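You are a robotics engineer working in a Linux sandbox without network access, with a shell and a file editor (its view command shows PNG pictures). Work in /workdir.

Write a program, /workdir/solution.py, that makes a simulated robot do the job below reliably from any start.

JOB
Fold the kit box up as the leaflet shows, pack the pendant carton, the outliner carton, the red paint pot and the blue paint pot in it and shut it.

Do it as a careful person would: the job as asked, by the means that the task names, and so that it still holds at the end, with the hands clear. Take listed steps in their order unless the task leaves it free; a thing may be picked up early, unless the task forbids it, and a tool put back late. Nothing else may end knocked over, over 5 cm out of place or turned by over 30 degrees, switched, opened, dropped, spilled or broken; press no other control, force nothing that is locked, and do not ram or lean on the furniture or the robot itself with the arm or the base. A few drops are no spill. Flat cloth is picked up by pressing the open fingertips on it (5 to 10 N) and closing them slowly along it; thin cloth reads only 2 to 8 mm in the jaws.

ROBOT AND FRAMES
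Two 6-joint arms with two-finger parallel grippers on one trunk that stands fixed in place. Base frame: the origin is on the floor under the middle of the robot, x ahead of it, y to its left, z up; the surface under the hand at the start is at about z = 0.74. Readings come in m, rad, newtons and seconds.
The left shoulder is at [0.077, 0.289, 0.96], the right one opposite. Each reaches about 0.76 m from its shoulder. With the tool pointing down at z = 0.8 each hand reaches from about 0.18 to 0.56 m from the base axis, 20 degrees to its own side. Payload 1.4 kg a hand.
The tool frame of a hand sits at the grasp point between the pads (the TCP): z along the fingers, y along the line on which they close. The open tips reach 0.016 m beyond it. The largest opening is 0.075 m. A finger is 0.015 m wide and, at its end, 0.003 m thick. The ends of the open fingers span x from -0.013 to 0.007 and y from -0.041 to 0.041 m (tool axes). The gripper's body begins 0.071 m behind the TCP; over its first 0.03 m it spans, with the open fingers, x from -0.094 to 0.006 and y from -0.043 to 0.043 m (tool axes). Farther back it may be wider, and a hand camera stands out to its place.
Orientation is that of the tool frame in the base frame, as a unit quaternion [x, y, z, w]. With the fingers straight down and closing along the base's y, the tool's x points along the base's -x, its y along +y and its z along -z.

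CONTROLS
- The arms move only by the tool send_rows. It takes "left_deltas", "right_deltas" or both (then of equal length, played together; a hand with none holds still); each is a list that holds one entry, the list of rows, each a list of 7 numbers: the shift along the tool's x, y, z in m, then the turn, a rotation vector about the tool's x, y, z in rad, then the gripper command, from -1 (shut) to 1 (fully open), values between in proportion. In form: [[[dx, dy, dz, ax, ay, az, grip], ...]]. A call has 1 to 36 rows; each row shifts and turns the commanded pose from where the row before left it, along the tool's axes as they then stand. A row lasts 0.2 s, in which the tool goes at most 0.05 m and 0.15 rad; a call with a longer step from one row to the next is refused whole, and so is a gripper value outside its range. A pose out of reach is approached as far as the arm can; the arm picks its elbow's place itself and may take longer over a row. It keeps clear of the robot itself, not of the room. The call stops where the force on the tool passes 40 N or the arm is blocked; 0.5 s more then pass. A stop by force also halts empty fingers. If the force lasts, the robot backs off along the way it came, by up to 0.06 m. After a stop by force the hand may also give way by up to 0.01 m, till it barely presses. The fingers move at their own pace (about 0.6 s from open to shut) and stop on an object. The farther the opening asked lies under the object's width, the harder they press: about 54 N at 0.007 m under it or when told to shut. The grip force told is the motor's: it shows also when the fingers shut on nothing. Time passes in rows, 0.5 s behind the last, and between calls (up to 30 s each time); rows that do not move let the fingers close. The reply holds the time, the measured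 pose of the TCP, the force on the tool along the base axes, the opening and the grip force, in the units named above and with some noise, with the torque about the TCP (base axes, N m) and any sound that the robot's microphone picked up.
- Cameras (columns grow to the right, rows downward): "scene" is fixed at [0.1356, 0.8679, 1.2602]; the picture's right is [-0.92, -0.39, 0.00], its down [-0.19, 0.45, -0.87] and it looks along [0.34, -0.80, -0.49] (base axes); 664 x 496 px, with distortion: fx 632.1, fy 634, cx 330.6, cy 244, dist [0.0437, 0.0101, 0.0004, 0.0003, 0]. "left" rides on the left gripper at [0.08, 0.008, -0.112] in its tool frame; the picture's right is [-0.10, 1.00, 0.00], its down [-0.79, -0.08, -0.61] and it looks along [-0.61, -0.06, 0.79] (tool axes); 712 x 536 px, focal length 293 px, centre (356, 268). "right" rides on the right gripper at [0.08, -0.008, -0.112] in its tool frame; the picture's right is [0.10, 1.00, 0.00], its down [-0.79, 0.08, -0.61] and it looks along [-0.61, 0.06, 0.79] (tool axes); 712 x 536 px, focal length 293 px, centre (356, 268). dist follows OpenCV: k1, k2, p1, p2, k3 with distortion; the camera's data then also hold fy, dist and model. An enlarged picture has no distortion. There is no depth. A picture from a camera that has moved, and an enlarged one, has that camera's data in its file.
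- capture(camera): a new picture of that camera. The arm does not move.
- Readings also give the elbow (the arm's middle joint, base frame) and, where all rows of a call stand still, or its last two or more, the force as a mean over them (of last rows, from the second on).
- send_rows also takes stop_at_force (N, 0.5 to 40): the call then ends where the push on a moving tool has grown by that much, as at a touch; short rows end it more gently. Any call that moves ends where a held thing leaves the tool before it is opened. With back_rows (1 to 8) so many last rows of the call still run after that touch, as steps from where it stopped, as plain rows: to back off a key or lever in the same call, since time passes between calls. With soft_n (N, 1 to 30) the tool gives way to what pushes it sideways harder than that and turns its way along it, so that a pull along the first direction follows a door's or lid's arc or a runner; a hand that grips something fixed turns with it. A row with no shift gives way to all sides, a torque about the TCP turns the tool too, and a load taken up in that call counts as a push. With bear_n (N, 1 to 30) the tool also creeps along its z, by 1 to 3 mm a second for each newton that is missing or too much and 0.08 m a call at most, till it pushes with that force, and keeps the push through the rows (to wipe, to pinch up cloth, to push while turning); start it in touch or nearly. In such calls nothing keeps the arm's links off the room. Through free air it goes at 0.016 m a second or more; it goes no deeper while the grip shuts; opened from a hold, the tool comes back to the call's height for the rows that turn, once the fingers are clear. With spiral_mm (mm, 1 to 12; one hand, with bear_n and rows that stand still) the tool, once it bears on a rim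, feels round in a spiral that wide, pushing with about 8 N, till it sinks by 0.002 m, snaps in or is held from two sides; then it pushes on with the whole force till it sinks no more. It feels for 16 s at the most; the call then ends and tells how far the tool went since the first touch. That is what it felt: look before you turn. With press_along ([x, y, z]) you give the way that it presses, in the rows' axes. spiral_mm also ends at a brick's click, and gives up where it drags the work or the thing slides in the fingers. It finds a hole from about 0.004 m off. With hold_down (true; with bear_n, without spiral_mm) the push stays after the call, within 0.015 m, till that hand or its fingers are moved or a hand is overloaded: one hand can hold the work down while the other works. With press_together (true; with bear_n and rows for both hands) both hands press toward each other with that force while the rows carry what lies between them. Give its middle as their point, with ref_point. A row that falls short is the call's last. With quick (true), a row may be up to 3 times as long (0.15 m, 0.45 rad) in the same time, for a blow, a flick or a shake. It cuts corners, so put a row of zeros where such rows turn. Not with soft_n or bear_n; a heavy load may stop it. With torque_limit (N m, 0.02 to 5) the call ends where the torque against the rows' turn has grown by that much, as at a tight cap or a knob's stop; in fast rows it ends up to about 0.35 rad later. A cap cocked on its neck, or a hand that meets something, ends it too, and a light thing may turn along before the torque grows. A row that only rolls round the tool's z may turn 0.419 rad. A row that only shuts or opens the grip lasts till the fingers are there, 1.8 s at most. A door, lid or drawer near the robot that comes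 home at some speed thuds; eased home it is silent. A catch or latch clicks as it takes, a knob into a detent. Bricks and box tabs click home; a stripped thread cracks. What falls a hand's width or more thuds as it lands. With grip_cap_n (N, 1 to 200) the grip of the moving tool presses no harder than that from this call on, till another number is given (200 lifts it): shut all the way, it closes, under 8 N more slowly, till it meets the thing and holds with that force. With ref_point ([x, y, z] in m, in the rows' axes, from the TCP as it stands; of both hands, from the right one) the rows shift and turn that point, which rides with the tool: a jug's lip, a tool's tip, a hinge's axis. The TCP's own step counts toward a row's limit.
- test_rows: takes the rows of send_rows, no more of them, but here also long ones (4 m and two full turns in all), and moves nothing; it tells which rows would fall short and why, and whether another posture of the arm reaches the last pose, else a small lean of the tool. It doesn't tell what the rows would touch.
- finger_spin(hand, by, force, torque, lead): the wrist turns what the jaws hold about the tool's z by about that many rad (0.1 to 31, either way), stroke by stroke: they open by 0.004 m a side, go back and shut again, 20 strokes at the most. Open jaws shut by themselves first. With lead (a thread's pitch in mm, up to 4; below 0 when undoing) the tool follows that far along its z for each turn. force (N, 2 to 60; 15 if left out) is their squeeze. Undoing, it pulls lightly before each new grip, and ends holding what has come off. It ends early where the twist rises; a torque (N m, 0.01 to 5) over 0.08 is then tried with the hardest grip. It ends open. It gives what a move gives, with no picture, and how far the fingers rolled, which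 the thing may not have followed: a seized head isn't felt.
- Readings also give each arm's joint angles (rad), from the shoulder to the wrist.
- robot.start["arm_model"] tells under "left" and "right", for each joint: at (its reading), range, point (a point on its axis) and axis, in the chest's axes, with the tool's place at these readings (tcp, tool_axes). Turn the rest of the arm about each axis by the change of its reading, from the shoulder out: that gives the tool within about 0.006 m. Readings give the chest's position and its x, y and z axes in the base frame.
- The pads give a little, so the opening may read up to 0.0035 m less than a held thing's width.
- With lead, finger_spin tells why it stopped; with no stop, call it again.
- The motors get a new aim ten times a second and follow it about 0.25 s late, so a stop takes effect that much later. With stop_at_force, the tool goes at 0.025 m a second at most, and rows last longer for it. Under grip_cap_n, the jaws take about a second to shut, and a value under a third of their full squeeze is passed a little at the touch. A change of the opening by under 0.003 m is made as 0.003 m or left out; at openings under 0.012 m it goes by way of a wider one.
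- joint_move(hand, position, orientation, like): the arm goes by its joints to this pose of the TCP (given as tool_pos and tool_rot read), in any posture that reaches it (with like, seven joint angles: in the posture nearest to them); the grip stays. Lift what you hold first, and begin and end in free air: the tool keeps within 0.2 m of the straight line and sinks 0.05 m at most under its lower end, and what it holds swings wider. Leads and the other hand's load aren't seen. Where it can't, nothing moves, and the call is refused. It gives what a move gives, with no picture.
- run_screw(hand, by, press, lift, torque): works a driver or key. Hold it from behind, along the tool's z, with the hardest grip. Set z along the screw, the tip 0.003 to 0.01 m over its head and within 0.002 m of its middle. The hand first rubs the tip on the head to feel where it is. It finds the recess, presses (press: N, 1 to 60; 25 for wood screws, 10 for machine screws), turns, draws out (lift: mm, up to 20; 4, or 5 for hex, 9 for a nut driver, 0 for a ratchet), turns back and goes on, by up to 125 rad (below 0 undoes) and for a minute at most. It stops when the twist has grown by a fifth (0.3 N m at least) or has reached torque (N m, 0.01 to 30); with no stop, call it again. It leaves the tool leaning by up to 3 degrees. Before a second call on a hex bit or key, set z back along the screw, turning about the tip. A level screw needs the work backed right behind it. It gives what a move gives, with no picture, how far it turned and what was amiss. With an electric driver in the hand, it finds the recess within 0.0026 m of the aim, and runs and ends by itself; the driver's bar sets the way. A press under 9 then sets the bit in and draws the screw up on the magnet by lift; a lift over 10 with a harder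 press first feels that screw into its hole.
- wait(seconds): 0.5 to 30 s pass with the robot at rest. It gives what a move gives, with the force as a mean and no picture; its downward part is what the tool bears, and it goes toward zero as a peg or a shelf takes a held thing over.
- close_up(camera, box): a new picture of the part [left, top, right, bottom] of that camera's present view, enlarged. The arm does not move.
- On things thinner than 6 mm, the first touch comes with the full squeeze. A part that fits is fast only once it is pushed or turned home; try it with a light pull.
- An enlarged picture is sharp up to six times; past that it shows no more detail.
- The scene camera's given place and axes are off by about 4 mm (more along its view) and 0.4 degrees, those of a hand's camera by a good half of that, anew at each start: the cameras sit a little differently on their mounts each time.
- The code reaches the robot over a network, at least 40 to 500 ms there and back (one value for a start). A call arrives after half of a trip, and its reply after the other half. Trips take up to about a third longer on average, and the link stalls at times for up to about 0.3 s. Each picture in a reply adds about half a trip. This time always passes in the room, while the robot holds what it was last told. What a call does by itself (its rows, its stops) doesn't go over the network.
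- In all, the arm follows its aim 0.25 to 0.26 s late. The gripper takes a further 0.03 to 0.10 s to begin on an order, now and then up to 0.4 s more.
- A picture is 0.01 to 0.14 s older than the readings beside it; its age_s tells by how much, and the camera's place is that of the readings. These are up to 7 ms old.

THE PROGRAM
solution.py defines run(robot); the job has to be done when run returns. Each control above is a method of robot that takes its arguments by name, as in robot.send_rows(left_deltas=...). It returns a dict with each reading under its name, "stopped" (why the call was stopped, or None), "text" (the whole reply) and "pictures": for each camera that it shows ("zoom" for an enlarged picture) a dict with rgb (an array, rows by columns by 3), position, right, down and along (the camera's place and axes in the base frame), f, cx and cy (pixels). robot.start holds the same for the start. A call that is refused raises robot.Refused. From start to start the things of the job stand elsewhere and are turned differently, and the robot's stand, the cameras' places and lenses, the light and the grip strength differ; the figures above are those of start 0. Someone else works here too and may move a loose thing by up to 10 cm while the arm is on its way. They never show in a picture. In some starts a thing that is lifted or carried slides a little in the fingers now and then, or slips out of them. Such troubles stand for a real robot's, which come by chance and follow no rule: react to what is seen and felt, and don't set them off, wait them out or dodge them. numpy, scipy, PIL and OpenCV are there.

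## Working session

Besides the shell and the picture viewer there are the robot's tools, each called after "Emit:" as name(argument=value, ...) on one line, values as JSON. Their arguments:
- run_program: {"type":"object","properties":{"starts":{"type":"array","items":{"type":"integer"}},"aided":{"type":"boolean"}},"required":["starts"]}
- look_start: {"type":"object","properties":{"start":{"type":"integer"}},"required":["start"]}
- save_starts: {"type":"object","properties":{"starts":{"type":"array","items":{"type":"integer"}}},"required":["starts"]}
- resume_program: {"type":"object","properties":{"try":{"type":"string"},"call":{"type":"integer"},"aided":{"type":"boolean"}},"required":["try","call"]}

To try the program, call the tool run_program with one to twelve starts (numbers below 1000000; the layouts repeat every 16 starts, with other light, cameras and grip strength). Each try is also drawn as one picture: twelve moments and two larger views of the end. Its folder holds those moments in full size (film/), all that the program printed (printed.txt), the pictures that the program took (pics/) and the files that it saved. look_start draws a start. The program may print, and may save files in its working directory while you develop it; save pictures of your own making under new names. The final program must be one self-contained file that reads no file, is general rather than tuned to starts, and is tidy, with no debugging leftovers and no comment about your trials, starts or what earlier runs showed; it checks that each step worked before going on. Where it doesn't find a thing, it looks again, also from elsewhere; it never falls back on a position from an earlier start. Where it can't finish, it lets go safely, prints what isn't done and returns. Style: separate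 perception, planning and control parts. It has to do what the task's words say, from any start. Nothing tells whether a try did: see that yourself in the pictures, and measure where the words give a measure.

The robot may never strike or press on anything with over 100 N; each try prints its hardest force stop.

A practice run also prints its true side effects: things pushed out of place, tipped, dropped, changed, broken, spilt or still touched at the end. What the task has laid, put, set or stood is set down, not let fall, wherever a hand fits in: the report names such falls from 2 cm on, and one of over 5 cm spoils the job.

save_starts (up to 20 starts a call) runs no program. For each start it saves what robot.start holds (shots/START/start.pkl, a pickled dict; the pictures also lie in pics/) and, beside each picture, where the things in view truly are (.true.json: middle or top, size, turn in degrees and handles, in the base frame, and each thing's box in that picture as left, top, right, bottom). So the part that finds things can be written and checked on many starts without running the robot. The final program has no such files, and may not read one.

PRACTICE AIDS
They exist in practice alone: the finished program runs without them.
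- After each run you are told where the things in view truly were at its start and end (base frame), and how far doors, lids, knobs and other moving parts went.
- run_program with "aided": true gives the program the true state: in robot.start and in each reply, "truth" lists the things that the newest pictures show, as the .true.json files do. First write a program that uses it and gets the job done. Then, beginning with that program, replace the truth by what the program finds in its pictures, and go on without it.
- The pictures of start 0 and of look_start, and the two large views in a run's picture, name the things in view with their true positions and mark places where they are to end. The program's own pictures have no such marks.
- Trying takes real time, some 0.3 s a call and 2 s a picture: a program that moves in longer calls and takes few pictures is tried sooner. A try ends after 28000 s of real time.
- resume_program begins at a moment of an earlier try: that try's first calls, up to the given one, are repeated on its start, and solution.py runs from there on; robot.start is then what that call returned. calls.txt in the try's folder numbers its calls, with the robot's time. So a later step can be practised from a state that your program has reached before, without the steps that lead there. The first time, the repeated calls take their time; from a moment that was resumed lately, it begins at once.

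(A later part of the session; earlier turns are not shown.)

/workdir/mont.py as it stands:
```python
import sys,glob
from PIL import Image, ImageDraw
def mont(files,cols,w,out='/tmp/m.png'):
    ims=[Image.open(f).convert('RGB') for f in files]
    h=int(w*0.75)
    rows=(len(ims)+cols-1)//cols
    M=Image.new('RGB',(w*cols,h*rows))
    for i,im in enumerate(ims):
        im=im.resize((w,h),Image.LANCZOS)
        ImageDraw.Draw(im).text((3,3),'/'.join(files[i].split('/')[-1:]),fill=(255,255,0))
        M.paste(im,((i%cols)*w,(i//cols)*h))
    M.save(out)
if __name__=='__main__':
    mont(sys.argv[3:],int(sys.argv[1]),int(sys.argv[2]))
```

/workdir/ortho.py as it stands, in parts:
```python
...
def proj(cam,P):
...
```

View /tmp/m.png

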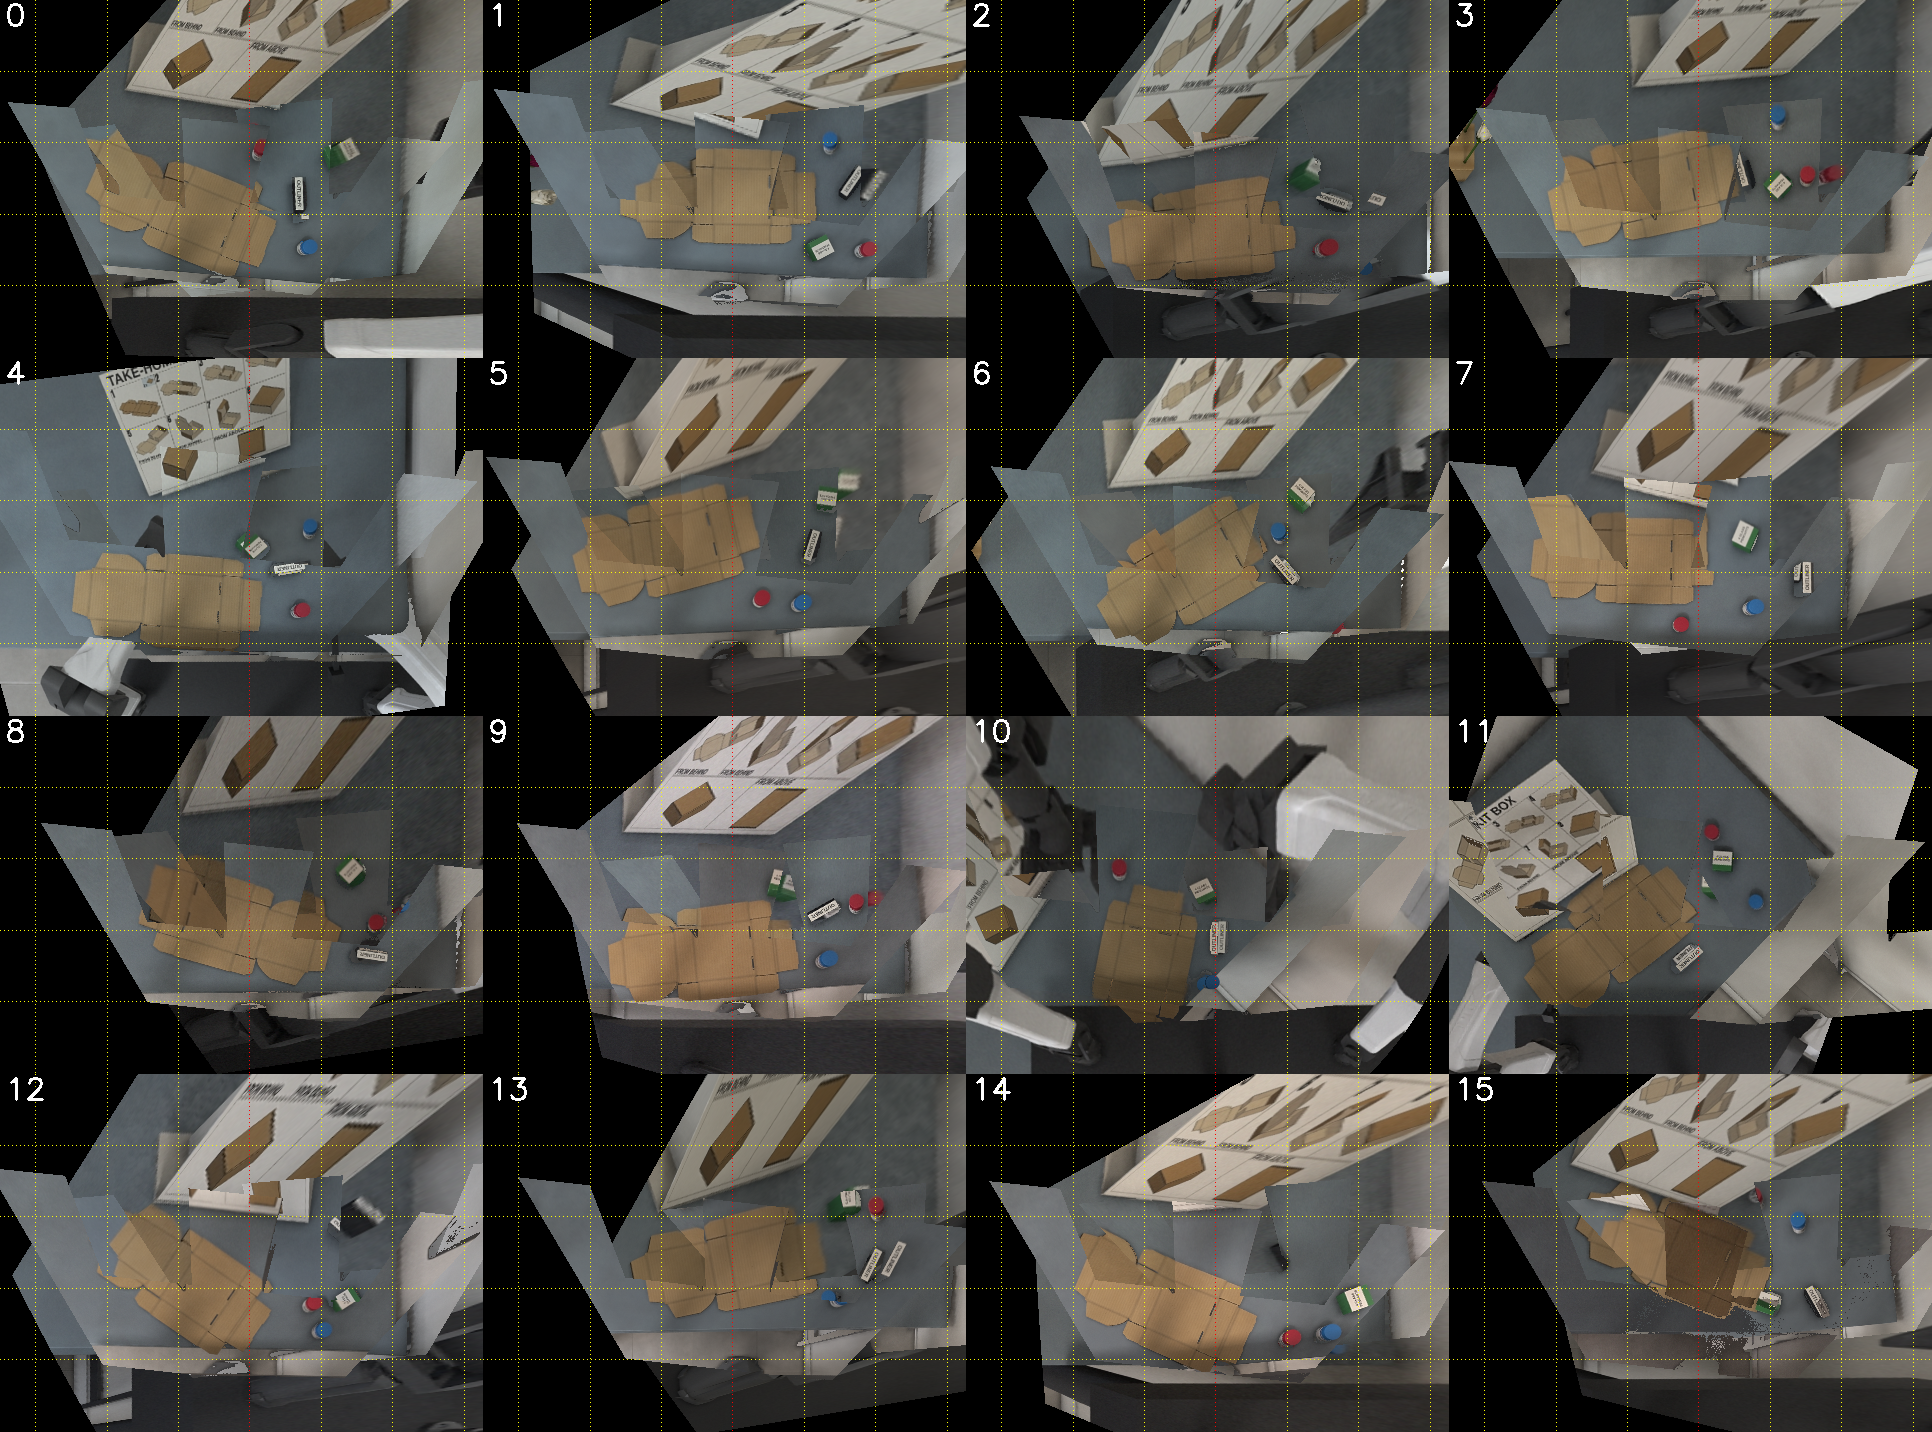

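```bash
cd /workdir; mkdir -p dev; cat > dev/lib0.py <<'E'
import numpy as np, pickle, time
from scipy.spatial.transform import Rotation as Rot, Slerp
np.set_printoptions(precision=4,suppress=True,linewidth=200)
def A(*x): return np.array(x,float)
def Rz(d): return Rot.from_euler('z',d,degrees=True).as_matrix()
def Rx(d): return Rot.from_euler('x',d,degrees=True).as_matrix()
def Ry(d): return Rot.from_euler('y',d,degrees=True).as_matrix()
DOWN=np.diag([-1.,1,-1])
def rv(R): return Rot.from_matrix(R).as_rotvec()
class Bot:
    def __init__(s,robot):
        s.r=robot; s.last=robot.start; s.log=[]
        s.cmd={h:s.pose(h) for h in('left','right')}
        s.grip={h:2*s.last[h+'_opening']/0.075-1 for h in('left','right')}
        s.grip={h:float(np.clip(g,-1,1)) for h,g in s.grip.items()}
        s.shots=[]
    def pose(s,h): return np.array(s.last[h+'_tool_pos']),Rot.from_quat(s.last[h+'_tool_rot']).as_matrix()
    def dense(s,h,way,v,w):
        p,R=s.cmd[h];g=s.grip[h];out=[]
        for x in way:
            p1=p if x[0] is None else np.array(x[0],float);R1=R if x[1] is None else x[1];g1=x[2] if len(x)>2 and x[2] is not None else g
            a=rv(R.T@R1);n=max(1,int(np.ceil(max(np.linalg.norm(p1-p)/v,np.linalg.norm(a)/w)-1e-6)))
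            for i in range(1,n+1): out.append((p+(p1-p)*i/n,R@Rot.from_rotvec(a*i/n).as_matrix(),g1))
            p,R,g=p1,R1,g1
        return out
    def go(s,v=0.03,w=0.14,quiet=False,opts={},**ways):
        D={h:s.dense(h,x,v,w) for h,x in ways.items()}
        n=max(len(d) for d in D.values())
        for d in D.values(): d+= [d[-1]]*(n-len(d))
        for i in range(0,n,36):
            kw={}
            for h,d in D.items():
                rows=[];p,R=s.cmd[h]
                for p1,R1,g in d[i:i+36]:
                    rows.append([*map(float,R.T@(p1-p)),*map(float,rv(R.T@R1)),float(g)]);p,R=p1,R1
                kw[h+'_deltas']=[rows];s.cmd[h]=(p,R);s.grip[h]=g
            s.last=s.r.send_rows(**kw,**opts)
            s.log.append(({h:s.cmd[h] for h in s.cmd},{k:v for k,v in s.last.items() if k not in('pictures','truth','text')}))
            if s.last['stopped']:
                print('STOP',s.last['stopped'])
                for h in D: s.cmd[h]=s.pose(h)
                break
        if not quiet:
            for h in D: s.show(h)
        for k in s.last:
            if 'sound' in k or 'heard' in k or 'short' in k: print('   ',k,s.last[k])
    def show(s,h):
        p,R=s.pose(h)
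        print(f"{s.last['time_s']:.0f}",h[0],'p',p,'err',np.round((p-s.cmd[h][0])*1000,1),np.round(np.degrees(rv(R@s.cmd[h][1].T)),1),'F',s.last[h+'_contact_force'],'o',s.last[h+'_opening'])
    def cap(s,c,box=None):
        r=s.r.capture(camera=c) if box is None else s.r.close_up(camera=c,box=[float(b) for b in box])
        s.truth={t['name']:t for t in r.get('truth',[])}
        pic=list(r['pictures'].values())[0]
        s.shots.append(dict(cam=c,pic=pic,truth=s.truth,read={k:v for k,v in s.last.items() if k not in('pictures','truth','text')}))
        return pic
    def zoom(s,P,half=0.12):
        cam=s.r.start['pictures']['scene'] if not hasattr(s,'scene') else s.scene
        d=np.array(P)-cam['position'];z=d@np.array(cam['along'])
        u=cam['f']*(d@np.array(cam['right']))/z+cam['cx'];v=cam['f']*(d@np.array(cam['down']))/z+cam['cy'];r=half*cam['f']/z
        u=np.clip(u,r,664-r);v=np.clip(v,r*.75,496-r*.75)
        return s.cap('scene',[u-r,v-r*.747,u+r,v+r*.747])
    def angles(s):
        print('   ',{n[8:]:t['now'] for n,t in s.truth.items() if 'now' in t and abs(t['now'])>0.5},s.truth.get('kit box',{}).get('centre'),s.truth.get('kit box',{}).get('yaw'),s.truth.get('kit box',{}).get('tilt'))
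    def save(s): pickle.dump(dict(log=s.log,shots=s.shots),open('data.pkl','wb'))
E
cat > dev/e1.py <<'E'
def run(robot):
    b=Bot(robot)
    P=A(0.33,0.27,0.83)
    for g in (-1,1):
        for yaw in (0,45,90) if g<0 else (90,45,0):
            b.go(left=[(P,Rz(yaw+10)@DOWN,g),(None,None),(None,None),(None,None)])
            b.zoom(P+A(0.02,0,0.07),0.13); b.zoom(P+A(0.0,0,0.015),0.06)
        b.cap('left')
    b.go(left=[(P,Rz(-80)@DOWN,-1),(None,None),(None,None),(None,None)])
    b.zoom(P+A(0.02,0,0.07),0.13); b.zoom(P+A(0.0,0,0.015),0.06)
    b.go(left=[(P+A(0,0.1,0.12),Rz(90)@Ry(-110)@DOWN,-1),(None,None),(None,None),(None,None)])
    b.zoom(P+A(0.0,0.1,0.12),0.1)
    b.save()
E
cat dev/lib0.py dev/e1.py > solution.py
```

```text
(no output)
```

Emit:
run_program(starts=[9])

```text
start 9: the program ran to its end; ended at 24 s after 25 calls; force stops 0; side effects: none; picture: runs/005_start9/film.png
truly, at the start (base frame, m): kit box middle [0.352, 0.036, 0.741], turned 2.0 degrees; pendant carton middle [0.513, -0.124, 0.75], turned -108.0 degrees; kit box inside top [0.352, 0.038, 0.743], turned 2.0 degrees; outliner carton middle [0.46, -0.248, 0.75], turned 120.0 degrees; red paint pot middle [0.482, -0.34, 0.752], turned 46.0 degrees; blue paint pot middle [0.301, -0.224, 0.752], turned -71.0 degrees; kit box left side middle [0.249, 0.033, 0.741], turned to -0.0 degrees (shut 90.0, open 0.0); kit box left front ear middle [0.252, -0.075, 0.741], turned to -0.0 degrees (shut 90.0, open 0.0); kit box front wall middle [0.355, -0.072, 0.741], turned to -0.0 degrees (shut 90.0, open 0.0); kit box left back ear middle [0.246, 0.14, 0.741], turned to 0.0 degrees (shut 90.0, open 0.0); kit box back wall middle [0.348, 0.144, 0.741], turned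 to -0.0 degrees (shut 90.0, open 0.0); kit box wall top middle [0.356, -0.102, 0.741], turned to -0.0 degrees (shut 90.0, open 0.0); kit box inner wall middle [0.357, -0.132, 0.741], turned to -0.0 degrees (shut 90.0, open 0.0); kit box right side middle [0.455, 0.039, 0.741], turned to -0.0 degrees (shut 90.0, open 0.0); kit box right front ear middle [0.458, -0.068, 0.741], turned to -0.0 degrees (shut 90.0, open 0.0); kit box right back ear middle [0.451, 0.147, 0.741], turned to 0.0 degrees (shut 90.0, open 0.0)
truly, at the end (base frame, m): kit box middle [0.352, 0.036, 0.741], turned 2.0 degrees; pendant carton middle [0.513, -0.124, 0.75], turned -108.0 degrees; kit box inside top [0.352, 0.038, 0.743], turned 2.0 degrees; outliner carton middle [0.46, -0.248, 0.75], turned 120.0 degrees; red paint pot middle [0.482, -0.34, 0.752], turned 46.0 degrees; blue paint pot middle [0.301, -0.224, 0.752], turned -71.0 degrees; kit box lid flap middle [0.342, 0.345, 0.741], turned to 0.0 degrees (shut 90.0, open 0.0); kit box lid middle [0.345, 0.247, 0.741], turned to 0.0 degrees (shut 90.0, open 0.0); kit box left lid wing middle [0.253, 0.248, 0.741], turned to 0.0 degrees (shut 90.0, open 0.0); kit box right lid wing middle [0.437, 0.253, 0.741], turned to 0.0 degrees (shut 90.0, open 0.0); kit box back wall middle [0.348, 0.144, 0.741], turned to -0.0 degrees (shut 90.0, open 0.0); kit box inner wall middle [0.357, -0.132, 0.741], turned to -0.0 degrees (shut 90.0, open 0.0); kit box left back ear middle [0.246, 0.14, 0.741], turned to 0.0 degrees (shut 90.0, open 0.0); kit box right back ear middle [0.451, 0.147, 0.741], turned to 0.0 degrees (shut 90.0, open 0.0); kit box wall top middle [0.356, -0.102, 0.741], turned to -0.0 degrees (shut 90.0, open 0.0); kit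 box left front ear middle [0.252, -0.075, 0.741], turned to -0.0 degrees (shut 90.0, open 0.0)
truly, parts that move: kit box left side turns from 90 (shut) to 0 (open) degrees: -0 at the start, -0 to -0 on the way, -0 at the end; kit box left front ear turns from 90 (shut) to 0 (open) degrees: -0 at the start, -0 to -0 on the way, -0 at the end; kit box front wall turns from 90 (shut) to 0 (open) degrees: -0 at the start, -0 to -0 on the way, -0 at the end; kit box left back ear turns from 90 (shut) to 0 (open) degrees: 0 at the start, 0 to 0 on the way, 0 at the end; kit box back wall turns from 90 (shut) to 0 (open) degrees: -0 at the start, -0 to -0 on the way, -0 at the end; kit box wall top turns from 90 (shut) to 0 (open) degrees: -0 at the start, -0 to -0 on the way, -0 at the end; kit box inner wall turns from 90 (shut) to 0 (open) degrees: -0 at the start, -0 to -0 on the way, -0 at the end; kit box right side turns from 90 (shut) to 0 (open) degrees: -0 at the start, -0 to -0 on the way, -0 at the end
3 l p [0.3333 0.2697 0.8342] err [ 3.3 -0.3  4.2] [ 0.6 -1.2  0.6] F [-0.4, -0.6, 2.3] o 0.0
6 l p [0.3294 0.2699 0.8271] err [-0.6 -0.1 -2.9] [ 0.5  1.  -0.9] F [5.1, -0.4, -1.6] o 0.0
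9 l p [0.3297 0.2693 0.8277] err [-0.3 -0.7 -2.3] [ 0.4  1.  -1.1] F [6.0, -0.2, -0.9] o 0.0
11 l p [0.3295 0.2693 0.8276] err [-0.5 -0.7 -2.4] [ 0.5  0.8 -0.9] F [6.0, 0.1, -0.6] o 0.075
14 l p [0.3287 0.2717 0.8305] err [-1.3  1.7  0.5] [ 0.5 -0.4  1.3] F [-5.3, 0.7, -0.2] o 0.075
16 l p [0.3282 0.272  0.8307] err [-1.8  2.   0.7] [ 0.3 -0.8  1.3] F [-5.8, 1.3, 1.4] o 0.075
20 l p [0.3307 0.2732 0.8279] err [ 0.7  3.2 -2.1] [0.5 0.6 1.2] F [5.2, -1.2, -1.7] o 0.0
24 l p [0.3297 0.3379 0.9114] err [ -0.3 -32.1 -38.6] [ -5.   46.8 -32.3] F [-1.8, 1.3, 5.0] o 0.0
```

```bash
cd /workdir; d=$(ls -d runs/* | tail -1); ls $d $d/pics | grep -v json | tr '\n' ' '; python3 mont.py 4 490 $(ls $d/pics/*.png | tail -n +4)
```

```text
runs/005_start9: calls.txt data.pkl film film.png pics printed.txt solution.py  runs/005_start9/pics: 000_left.png 000_right.png 000_scene.png 002_zoom.png 003_zoom.png 006_zoom.png 007_zoom.png 009_zoom.png 010_zoom.png 011_left.png 013_zoom.png 015_zoom.png 017_zoom.png 018_zoom.png 021_zoom.png 022_zoom.png 023_left.png 025_zoom.png 026_zoom.png 029_zoom.png 
```

View /tmp/m.png

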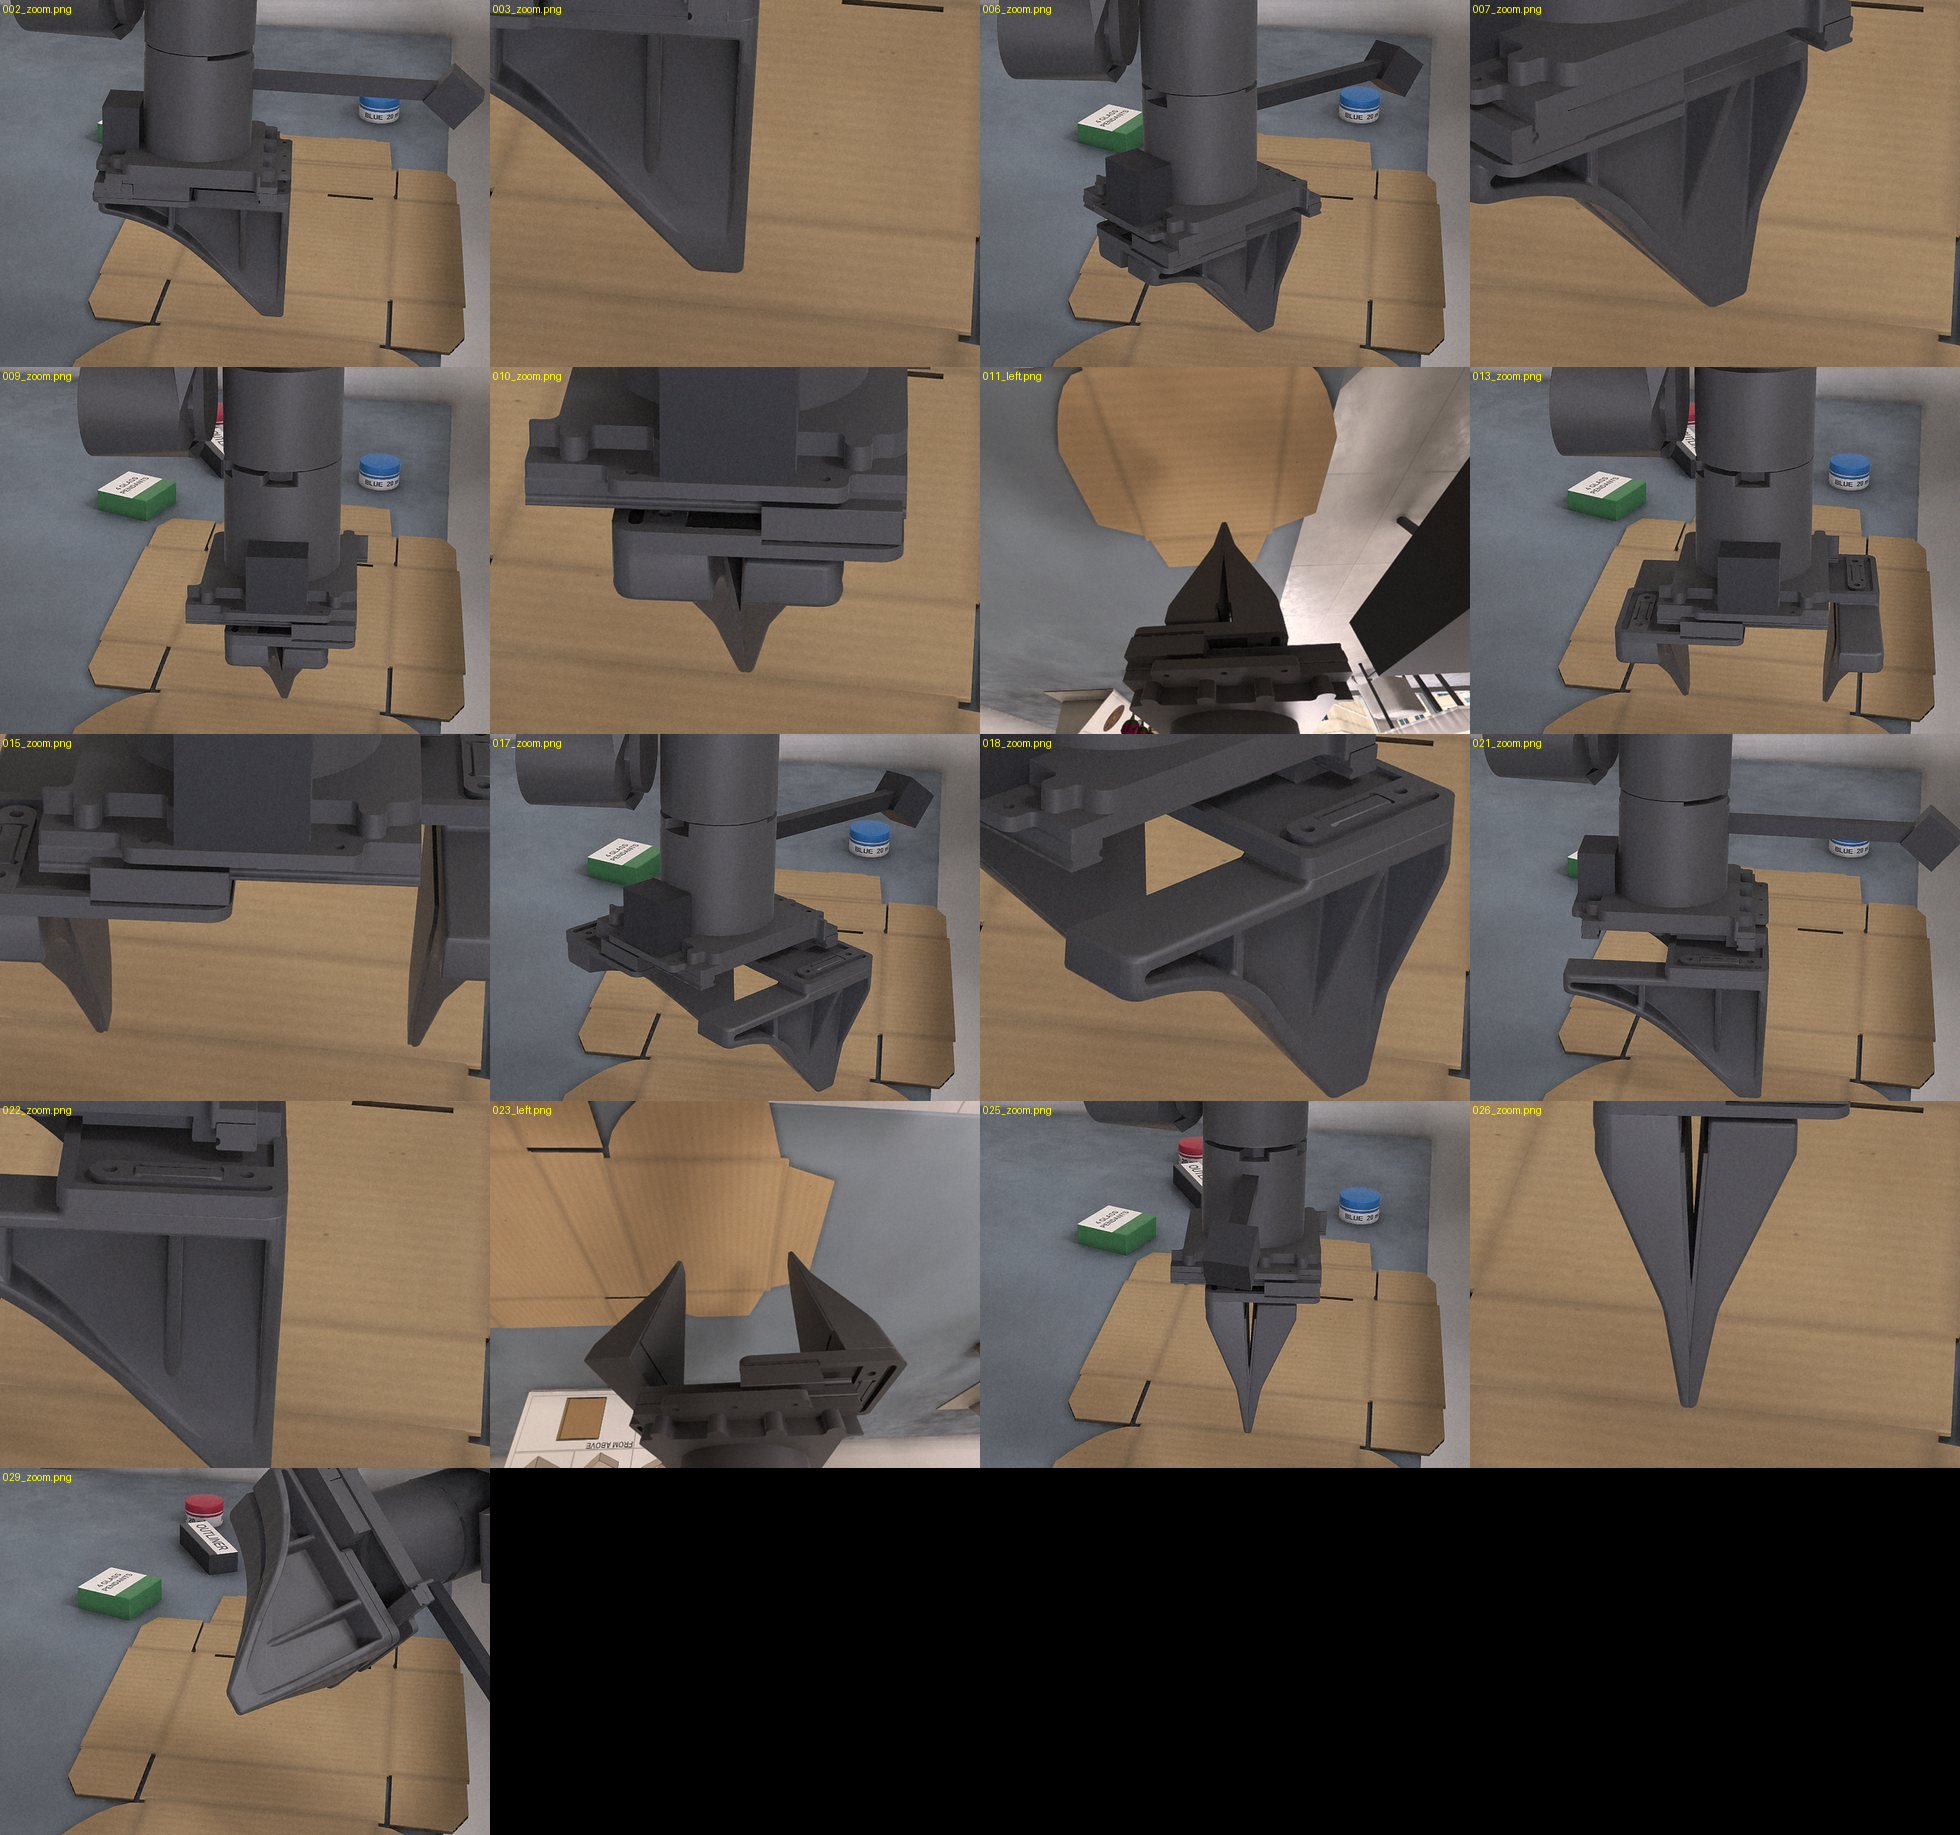

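```bash
cd /workdir; cat > /tmp/g.py <<'E'
import sys; sys.path.insert(0,'/workdir')
import pickle,numpy as np,cv2
from ortho import proj
from scipy.spatial.transform import Rotation as Rot
D=pickle.load(open('runs/005_start9/data.pkl','rb'))['shots']
def rect(i,plane,off,a0,a1):
    s=D[i];p=np.array(s['read']['left_tool_pos']);R=Rot.from_quat(s['read']['left_tool_rot']).as_matrix()
    res=0.00025
    a=np.arange(a0,a1,res);z=np.arange(-0.16,0.03,res);Aa,Z=np.meshgrid(a,z)
    P=np.stack([Aa,np.full_like(Z,off),Z],-1) if plane=='x' else np.stack([np.full_like(Z,off),Aa,Z],-1)
    u,v=proj(s['pic'],P@R.T+p)
    im=cv2.remap(s['pic']['rgb'],u.astype('f'),v.astype('f'),cv2.INTER_CUBIC)
    im=(255*(im/255.)**0.6).astype(np.uint8)
    for k in np.arange(-0.16,0.12,0.01):
        r=int(round((k+0.16)/res))
        if 0<=r<im.shape[0]: im[r,::6]=(255,255,0); cv2.putText(im,str(int(round(k*1000))),(0,r),0,.4,(255,0,0))
        c=int(round((k-a0)/res))
        if 0<=c<im.shape[1]: im[::6,c]=(255,255,0); cv2.putText(im,str(int(round(k*1000))),(c,im.shape[0]-3),0,.35,(255,0,0))
    return im
cv2.imwrite('/tmp/m.png',np.hstack([rect(0,'x',0.005,-0.11,0.11),rect(14,'y',0.005,-0.06,0.06),rect(7,'y',-0.094,-0.075,0.075)])[...,::-1])
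E
python3 /tmp/g.py
```

```text
(no output)
```

View /tmp/m.png

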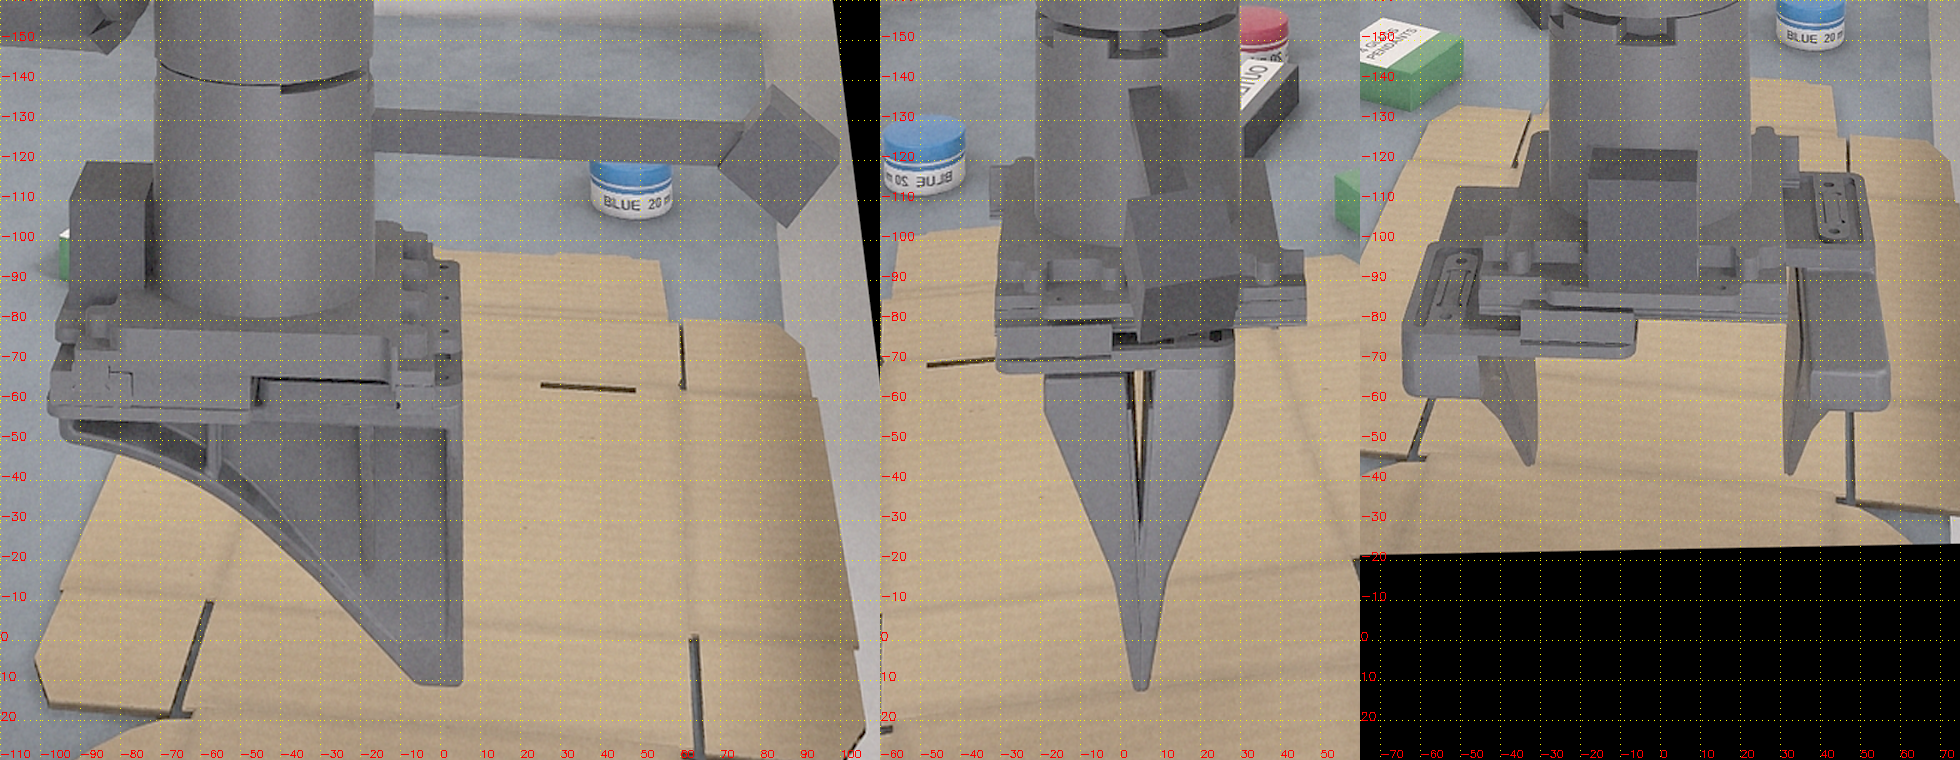

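```bash
cd /workdir; cat >> dev/lib0.py <<'E'
def ori(yaw,lx=0,ly=0):
    "tool down, turned by yaw; its top leans by lx toward +x and ly toward +y (degrees)"
    return Rot.from_rotvec(np.radians([-ly,lx,0])).as_matrix()@Rz(yaw)@DOWN
class Box:
    def __init__(s,c,yaw): s.c=A(c[0],c[1],0.74);s.R=Rz(yaw)
    def p(s,x,y,z): return s.c+s.R@A(x,y,z)/1000
    def w(s,x,y,z,R,g=None,tip=(0,0,0.0155)):
        R=s.R@R
        return (s.p(x,y,z)-R@A(*tip),R,g)
    def inv(s,b,h,tip=(0,0,0.0155)):
        p,R=b.pose(h);return np.round(s.R.T@(p+R@A(*tip)-s.c)*1000,1)
def truebox(robot):
    t={t['name']:t for t in robot.start['truth']}['kit box'];return Box(t['centre'],t['yaw'])
E
cat > dev/e2.py <<'E'
def run(robot):
    b=Bot(robot);B=truebox(robot)
    for y in (-130,0,130,260): b.zoom(B.p(0,y,0),0.16)
    RL=ori(0,0,20);RR=ori(0,0,-10)
    def look(t=''):
        b.zoom(B.p(50,0,30),0.15);print(t,B.inv(b,'left'),B.inv(b,'right'));b.angles()
    b.go(left=[B.w(-10,65,60,RL,-1)],right=[B.w(145,-50,200,RR,-1),B.w(145,-50,40,RR,-1)])
    b.go(left=[B.w(-10,65,5,RL)],right=[B.w(145,-50,5,RR)],v=0.01);look()
    for z in (-3,-10,-17):
        b.go(left=[B.w(-10,65,z,RL)],v=0.005);print(B.inv(b,'left'))
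    for z in (0,-5,-10):
        b.go(right=[B.w(145,-50,z,RR)],v=0.005);print(B.inv(b,'right'))
    look()
    for x in (135,128,122):
        b.go(right=[B.w(x,-50,-5,RR)],v=0.004);print(B.inv(b,'right'))
    look()
    for a in (10,25,45,70,90):
        r=45
        b.go(right=[B.w(76.5+r*np.cos(np.radians(a)),-50,r*np.sin(np.radians(a)),RR)],v=0.005);look(a)
    b.go(right=[B.w(130,-50,45,RR)],v=0.01);look('rel')
    robot.wait(seconds=20);look('wait')
    b.save()
E
cat dev/lib0.py dev/e2.py > solution.py
cat > v.sh <<'E'
#!/bin/bash
# v.sh cols width first [count] : montage of the newest run's pictures
d=${RUN:-$(ls -d runs/* | tail -1)}
python3 mont.py $1 $2 $(ls $d/pics/*${PAT}*.png | tail -n +$3 | head -n ${4:-99})
E
chmod +x v.sh
```

```text
(no output)
```

Emit:
run_program(starts=[9], aided=true)

```text
start 9: the program ran to its end; ended at 44 s after 32 calls; force stops 0; side effects: kit box is still touched; picture: runs/006_start9/film.png
truly, at the start (base frame, m): kit box middle [0.352, 0.036, 0.741], turned 2.0 degrees; pendant carton middle [0.513, -0.124, 0.75], turned -108.0 degrees; kit box inside top [0.352, 0.038, 0.743], turned 2.0 degrees; outliner carton middle [0.46, -0.248, 0.75], turned 120.0 degrees; red paint pot middle [0.482, -0.34, 0.752], turned 46.0 degrees; blue paint pot middle [0.301, -0.224, 0.752], turned -71.0 degrees; kit box left side middle [0.249, 0.033, 0.741], turned to -0.0 degrees (shut 90.0, open 0.0); kit box left front ear middle [0.252, -0.075, 0.741], turned to -0.0 degrees (shut 90.0, open 0.0); kit box front wall middle [0.355, -0.072, 0.741], turned to -0.0 degrees (shut 90.0, open 0.0); kit box left back ear middle [0.246, 0.14, 0.741], turned to 0.0 degrees (shut 90.0, open 0.0); kit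 box back wall middle [0.348, 0.144, 0.741], turned to -0.0 degrees (shut 90.0, open 0.0); kit box wall top middle [0.356, -0.102, 0.741], turned to -0.0 degrees (shut 90.0, open 0.0); kit box inner wall middle [0.357, -0.132, 0.741], turned to -0.0 degrees (shut 90.0, open 0.0); kit box right side middle [0.455, 0.039, 0.741], turned to -0.0 degrees (shut 90.0, open 0.0); kit box right front ear middle [0.458, -0.068, 0.741], turned to -0.0 degrees (shut 90.0, open 0.0); kit box right back ear middle [0.451, 0.147, 0.741], turned to 0.0 degrees (shut 90.0, open 0.0)
truly, at the end (base frame, m): kit box middle [0.352, 0.035, 0.741], turned 2.0 degrees; pendant carton middle [0.513, -0.124, 0.75], turned -108.0 degrees; kit box inside top [0.352, 0.037, 0.743], turned 2.0 degrees; outliner carton middle [0.46, -0.248, 0.75], turned 120.0 degrees; red paint pot middle [0.482, -0.34, 0.752], turned 46.0 degrees; blue paint pot middle [0.301, -0.224, 0.752], turned -71.0 degrees; kit box back wall middle [0.348, 0.143, 0.741], turned to 0.1 degrees (shut 90.0, open 0.0); kit box left back ear middle [0.246, 0.139, 0.742], turned to 0.1 degrees (shut 90.0, open 0.0); kit box right back ear middle [0.451, 0.146, 0.742], turned to 0.1 degrees (shut 90.0, open 0.0); kit box left side middle [0.249, 0.032, 0.742], turned to 0.1 degrees (shut 90.0, open 0.0); kit box right side middle [0.455, 0.038, 0.742], turned to 0.0 degrees (shut 90.0, open 0.0); kit box lid middle [0.345, 0.246, 0.742], turned to -0.0 degrees (shut 90.0, open 0.0); kit box left lid wing middle [0.253, 0.246, 0.741], turned to 0.0 degrees (shut 90.0, open 0.0); kit box right lid wing middle [0.437, 0.252, 0.742], turned to -0.0 degrees (shut 90.0, open 0.0); kit box front wall middle [0.355, -0.073, 0.742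], turned to -0.0 degrees (shut 90.0, open 0.0); kit box left front ear middle [0.252, -0.076, 0.742], turned to -0.0 degrees (shut 90.0, open 0.0)
truly, parts that move: kit box left side turns from 90 (shut) to 0 (open) degrees: -0 at the start, -0 to 0.1 on the way, 0.1 at the end; kit box left front ear turns from 90 (shut) to 0 (open) degrees: -0 at the start, -0 to -0 on the way, -0 at the end; kit box front wall turns from 90 (shut) to 0 (open) degrees: -0 at the start, -0 to -0 on the way, -0 at the end; kit box left back ear turns from 90 (shut) to 0 (open) degrees: 0 at the start, 0 to 0.1 on the way, 0.1 at the end; kit box back wall turns from 90 (shut) to 0 (open) degrees: -0 at the start, -0 to 0.1 on the way, 0.1 at the end; kit box wall top turns from 90 (shut) to 0 (open) degrees: -0 at the start, -0 to -0 on the way, -0 at the end; kit box inner wall turns from 90 (shut) to 0 (open) degrees: -0 at the start, -0 to -0 on the way, -0 at the end; kit box right side turns from 90 (shut) to 0 (open) degrees: -0 at the start, -0 to -0 on the way, 0 at the end
0.9151] err [-52.2 -82.2 154.8] [-3.5 -0.   0.1] F [7.1, 2.0, 3.0] o 0.0
 [-6.1 63.6 12.1] [  90.  -131.3  159.7]
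    {} [0.352, 0.036, 0.741] 2.0 0
6 l p [0.345  0.1043 0.762 ] err [ 5.4 -1.6 10.4] [ 0.4 -0.9  0.5] F [-0.9, 0.5, 5.1] o 0.0
[-4.3 63.3  7.4]
7 l p [0.3444 0.1036 0.7613] err [ 4.8 -2.3 16.7] [-0.  -0.7  0.5] F [-0.4, 2.0, 9.8] o 0.0
[-5.  62.5  6.7]
8 l p [0.3442 0.1036 0.7608] err [ 4.6 -2.3 23.2] [-0.7 -0.4  0.6] F [-1.3, 2.7, 14.7] o 0.0
[-5.3 62.3  6.3]
9 r p [ 0.4456 -0.0943  0.9098] err [-53.2 -82.7 154.5] [-3.6  0.3  0.1] F [8.5, 3.0, 1.5] o 0.0
[  88.9 -131.8  154.4]
10 r p [ 0.4458 -0.0941  0.9052] err [-53.  -82.5 154.9] [-3.6  0.3  0.1] F [7.7, 3.8, 1.1] o 0.0
[  89.1 -131.6  149.8]
10 r p [ 0.446  -0.0941  0.9011] err [-52.8 -82.5 155.8] [-3.6  0.2  0.1] F [7.7, 2.1, 1.3] o 0.0
[  89.3 -131.6  145.7]
 [-5.3 62.2  6.3] [  89.3 -131.6  145.7]
    {} [0.352, 0.036, 0.741] 2.0 0
12 r p [ 0.4373 -0.0966  0.8997] err [-51.5 -84.7 149.4] [-3.8  0.7 -0.2] F [10.0, 3.3, 1.2] o 0.0
[  80.4 -133.8  144.3]
13 r p [ 0.4299 -0.0963  0.8989] err [-51.9 -84.1 148.6] [-3.8  0.9 -0.1] F [9.8, 4.1, 1.5] o 0.0
[  73.  -133.3  143.5]
14 r p [ 0.4242 -0.0965  0.8996] err [-51.6 -84.1 149.3] [-3.8  0.8 -0.2] F [9.8, 4.1, 1.5] o 0.0
[  67.3 -133.3  144.2]
 [-5.2 62.1  6.2] [  67.3 -133.3  144.2]
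    {} [0.352, 0.036, 0.741] 2.0 0
15 r p [ 0.4204 -0.0976  0.9038] err [-54.2 -85.2 140.7] [-4.1  1.4 -0.1] F [0.0, 0.4, -3.3] o 0.0
10 [-5.2 62.1  6.2] [  63.3 -134.3  148.4]
    {} [0.352, 0.036, 0.741] 2.0 0
16 r p [ 0.4173 -0.0964  0.9161] err [-53.8 -83.8 141.8] [-4.1  1.3 -0. ] F [-1.2, -1.2, -3.2] o 0.0
25 [-5.2 62.   6.2] [  60.3 -133.   160.7]
    {} [0.352, 0.036, 0.741] 2.0 0
18 r p [ 0.4108 -0.0951  0.9325] err [-51.3 -82.2 145.4] [-3.7  0.7 -0.1] F [3.5, 0.6, -1.4] o 0.0
45 [-5.2 61.9  6.2] [  54.  -131.4  177.1]
    {} [0.352, 0.036, 0.741] 2.0 0
20 r p [ 0.3989 -0.0926  0.9482] err [-46.8 -79.1 150.6] [-3.2 -0.3 -0.1] F [8.1, 2.6, 2.4] o 0.0
70 [-5.2 61.9  6.2] [  42.4 -128.3  192.8]
    {} [0.352, 0.035, 0.741] 2.0 0
21 r p [ 0.3788 -0.0944  0.9523] err [-51.5 -80.4 152. ] [-3.6  0.8 -0.1] F [7.7, 3.4, 0.8] o 0.0
90 [-5.2 61.9  6.2] [  22.  -129.5  196.9]
    {} [0.352, 0.035, 0.741] 2.0 0
23 r p [ 0.43   -0.0868  0.9617] err [-53.8 -74.7 161.4] [-2.6 -1.5 -0.9] F [-9.8, -3.2, -3.6] o 0.0
rel [-5.3 61.8  6.2] [  74.1 -123.5  206.3]
    {} [0.352, 0.035, 0.741] 2.0 0
wait [-5.3 61.8  6.2] [  74.1 -123.5  206.3]
    {} [0.352, 0.035, 0.741] 2.0 0
```

```bash
cd /workdir; d=$(ls -d runs/* | tail -1); cat $d/printed.txt | head -40; ./v.sh 4 400 8
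```

```text
3 l p [0.3418 0.106  0.8194] err [2.2 0.1 4.8] [ 0.7 -0.7  0.6] F [-1.1, -0.2, 2.0] o 0.0
3 r p [ 0.4515 -0.0926  0.9571] err [-47.3 -81.  161.8] [-2.6 -2.4  0.3] F [-8.7, -3.9, -3.4] o 0.0
5 l p [0.3433 0.1045 0.7667] err [ 3.7 -1.4  7.1] [ 0.7 -0.6  0.6] F [0.5, 0.4, 2.7] o 0.0
5 r p [ 0.4466 -0.0938  0.9151] err [-52.2 -82.2 154.8] [-3.5 -0.   0.1] F [7.1, 2.0, 3.0] o 0.0
 [-6.1 63.6 12.1] [  90.  -131.3  159.7]
    {} [0.352, 0.036, 0.741] 2.0 0
6 l p [0.345  0.1043 0.762 ] err [ 5.4 -1.6 10.4] [ 0.4 -0.9  0.5] F [-0.9, 0.5, 5.1] o 0.0
[-4.3 63.3  7.4]
7 l p [0.3444 0.1036 0.7613] err [ 4.8 -2.3 16.7] [-0.  -0.7  0.5] F [-0.4, 2.0, 9.8] o 0.0
[-5.  62.5  6.7]
8 l p [0.3442 0.1036 0.7608] err [ 4.6 -2.3 23.2] [-0.7 -0.4  0.6] F [-1.3, 2.7, 14.7] o 0.0
[-5.3 62.3  6.3]
9 r p [ 0.4456 -0.0943  0.9098] err [-53.2 -82.7 154.5] [-3.6  0.3  0.1] F [8.5, 3.0, 1.5] o 0.0
[  88.9 -131.8  154.4]
10 r p [ 0.4458 -0.0941  0.9052] err [-53.  -82.5 154.9] [-3.6  0.3  0.1] F [7.7, 3.8, 1.1] o 0.0
[  89.1 -131.6  149.8]
10 r p [ 0.446  -0.0941  0.9011] err [-52.8 -82.5 155.8] [-3.6  0.2  0.1] F [7.7, 2.1, 1.3] o 0.0
[  89.3 -131.6  145.7]
 [-5.3 62.2  6.3] [  89.3 -131.6  145.7]
    {} [0.352, 0.036, 0.741] 2.0 0
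12 r p [ 0.4373 -0.0966  0.8997] err [-51.5 -84.7 149.4] [-3.8  0.7 -0.2] F [10.0, 3.3, 1.2] o 0.0
[  80.4 -133.8  144.3]
13 r p [ 0.4299 -0.0963  0.8989] err [-51.9 -84.1 148.6] [-3.8  0.9 -0.1] F [9.8, 4.1, 1.5] o 0.0
[  73.  -133.3  143.5]
14 r p [ 0.4242 -0.0965  0.8996] err [-51.6 -84.1 149.3] [-3.8  0.8 -0.2] F [9.8, 4.1, 1.5] o 0.0
[  67.3 -133.3  144.2]
 [-5.2 62.1  6.2] [  67.3 -133.3  144.2]
    {} [0.352, 0.036, 0.741] 2.0 0
15 r p [ 0.4204 -0.0976  0.9038] err [-54.2 -85.2 140.7] [-4.1  1.4 -0.1] F [0.0, 0.4, -3.3] o 0.0
10 [-5.2 62.1  6.2] [  63.3 -134.3  148.4]
    {} [0.352, 0.036, 0.741] 2.0 0
16 r p [ 0.4173 -0.0964  0.9161] err [-53.8 -83.8 141.8] [-4.1  1.3 -0. ] F [-1.2, -1.2, -3.2] o 0.0
25 [-5.2 62.   6.2] [  60.3 -133.   160.7]
    {} [0.352, 0.036, 0.741] 2.0 0
18 r p [ 0.4108 -0.0951  0.9325] err [-51.3 -82.2 145.4] [-3.7  0.7 -0.1] F [3.5, 0.6, -1.4] o 0.0
45 [-5.2 61.9  6.2] [  54.  -131.4  177.1]
    {} [0.352, 0.036, 0.741] 2.0 0
20 r p [ 0.3989 -0.0926  0.9482] err [-46.8 -79.1 150.6] [-3.2 -0.3 -0.1] F [8.1, 2.6, 2.4] o 0.0
70 [-5.2 61.9  6.2] [  42.4 -128.3  192.8]
    {} [0.352, 0.035, 0.741] 2.0 0
```

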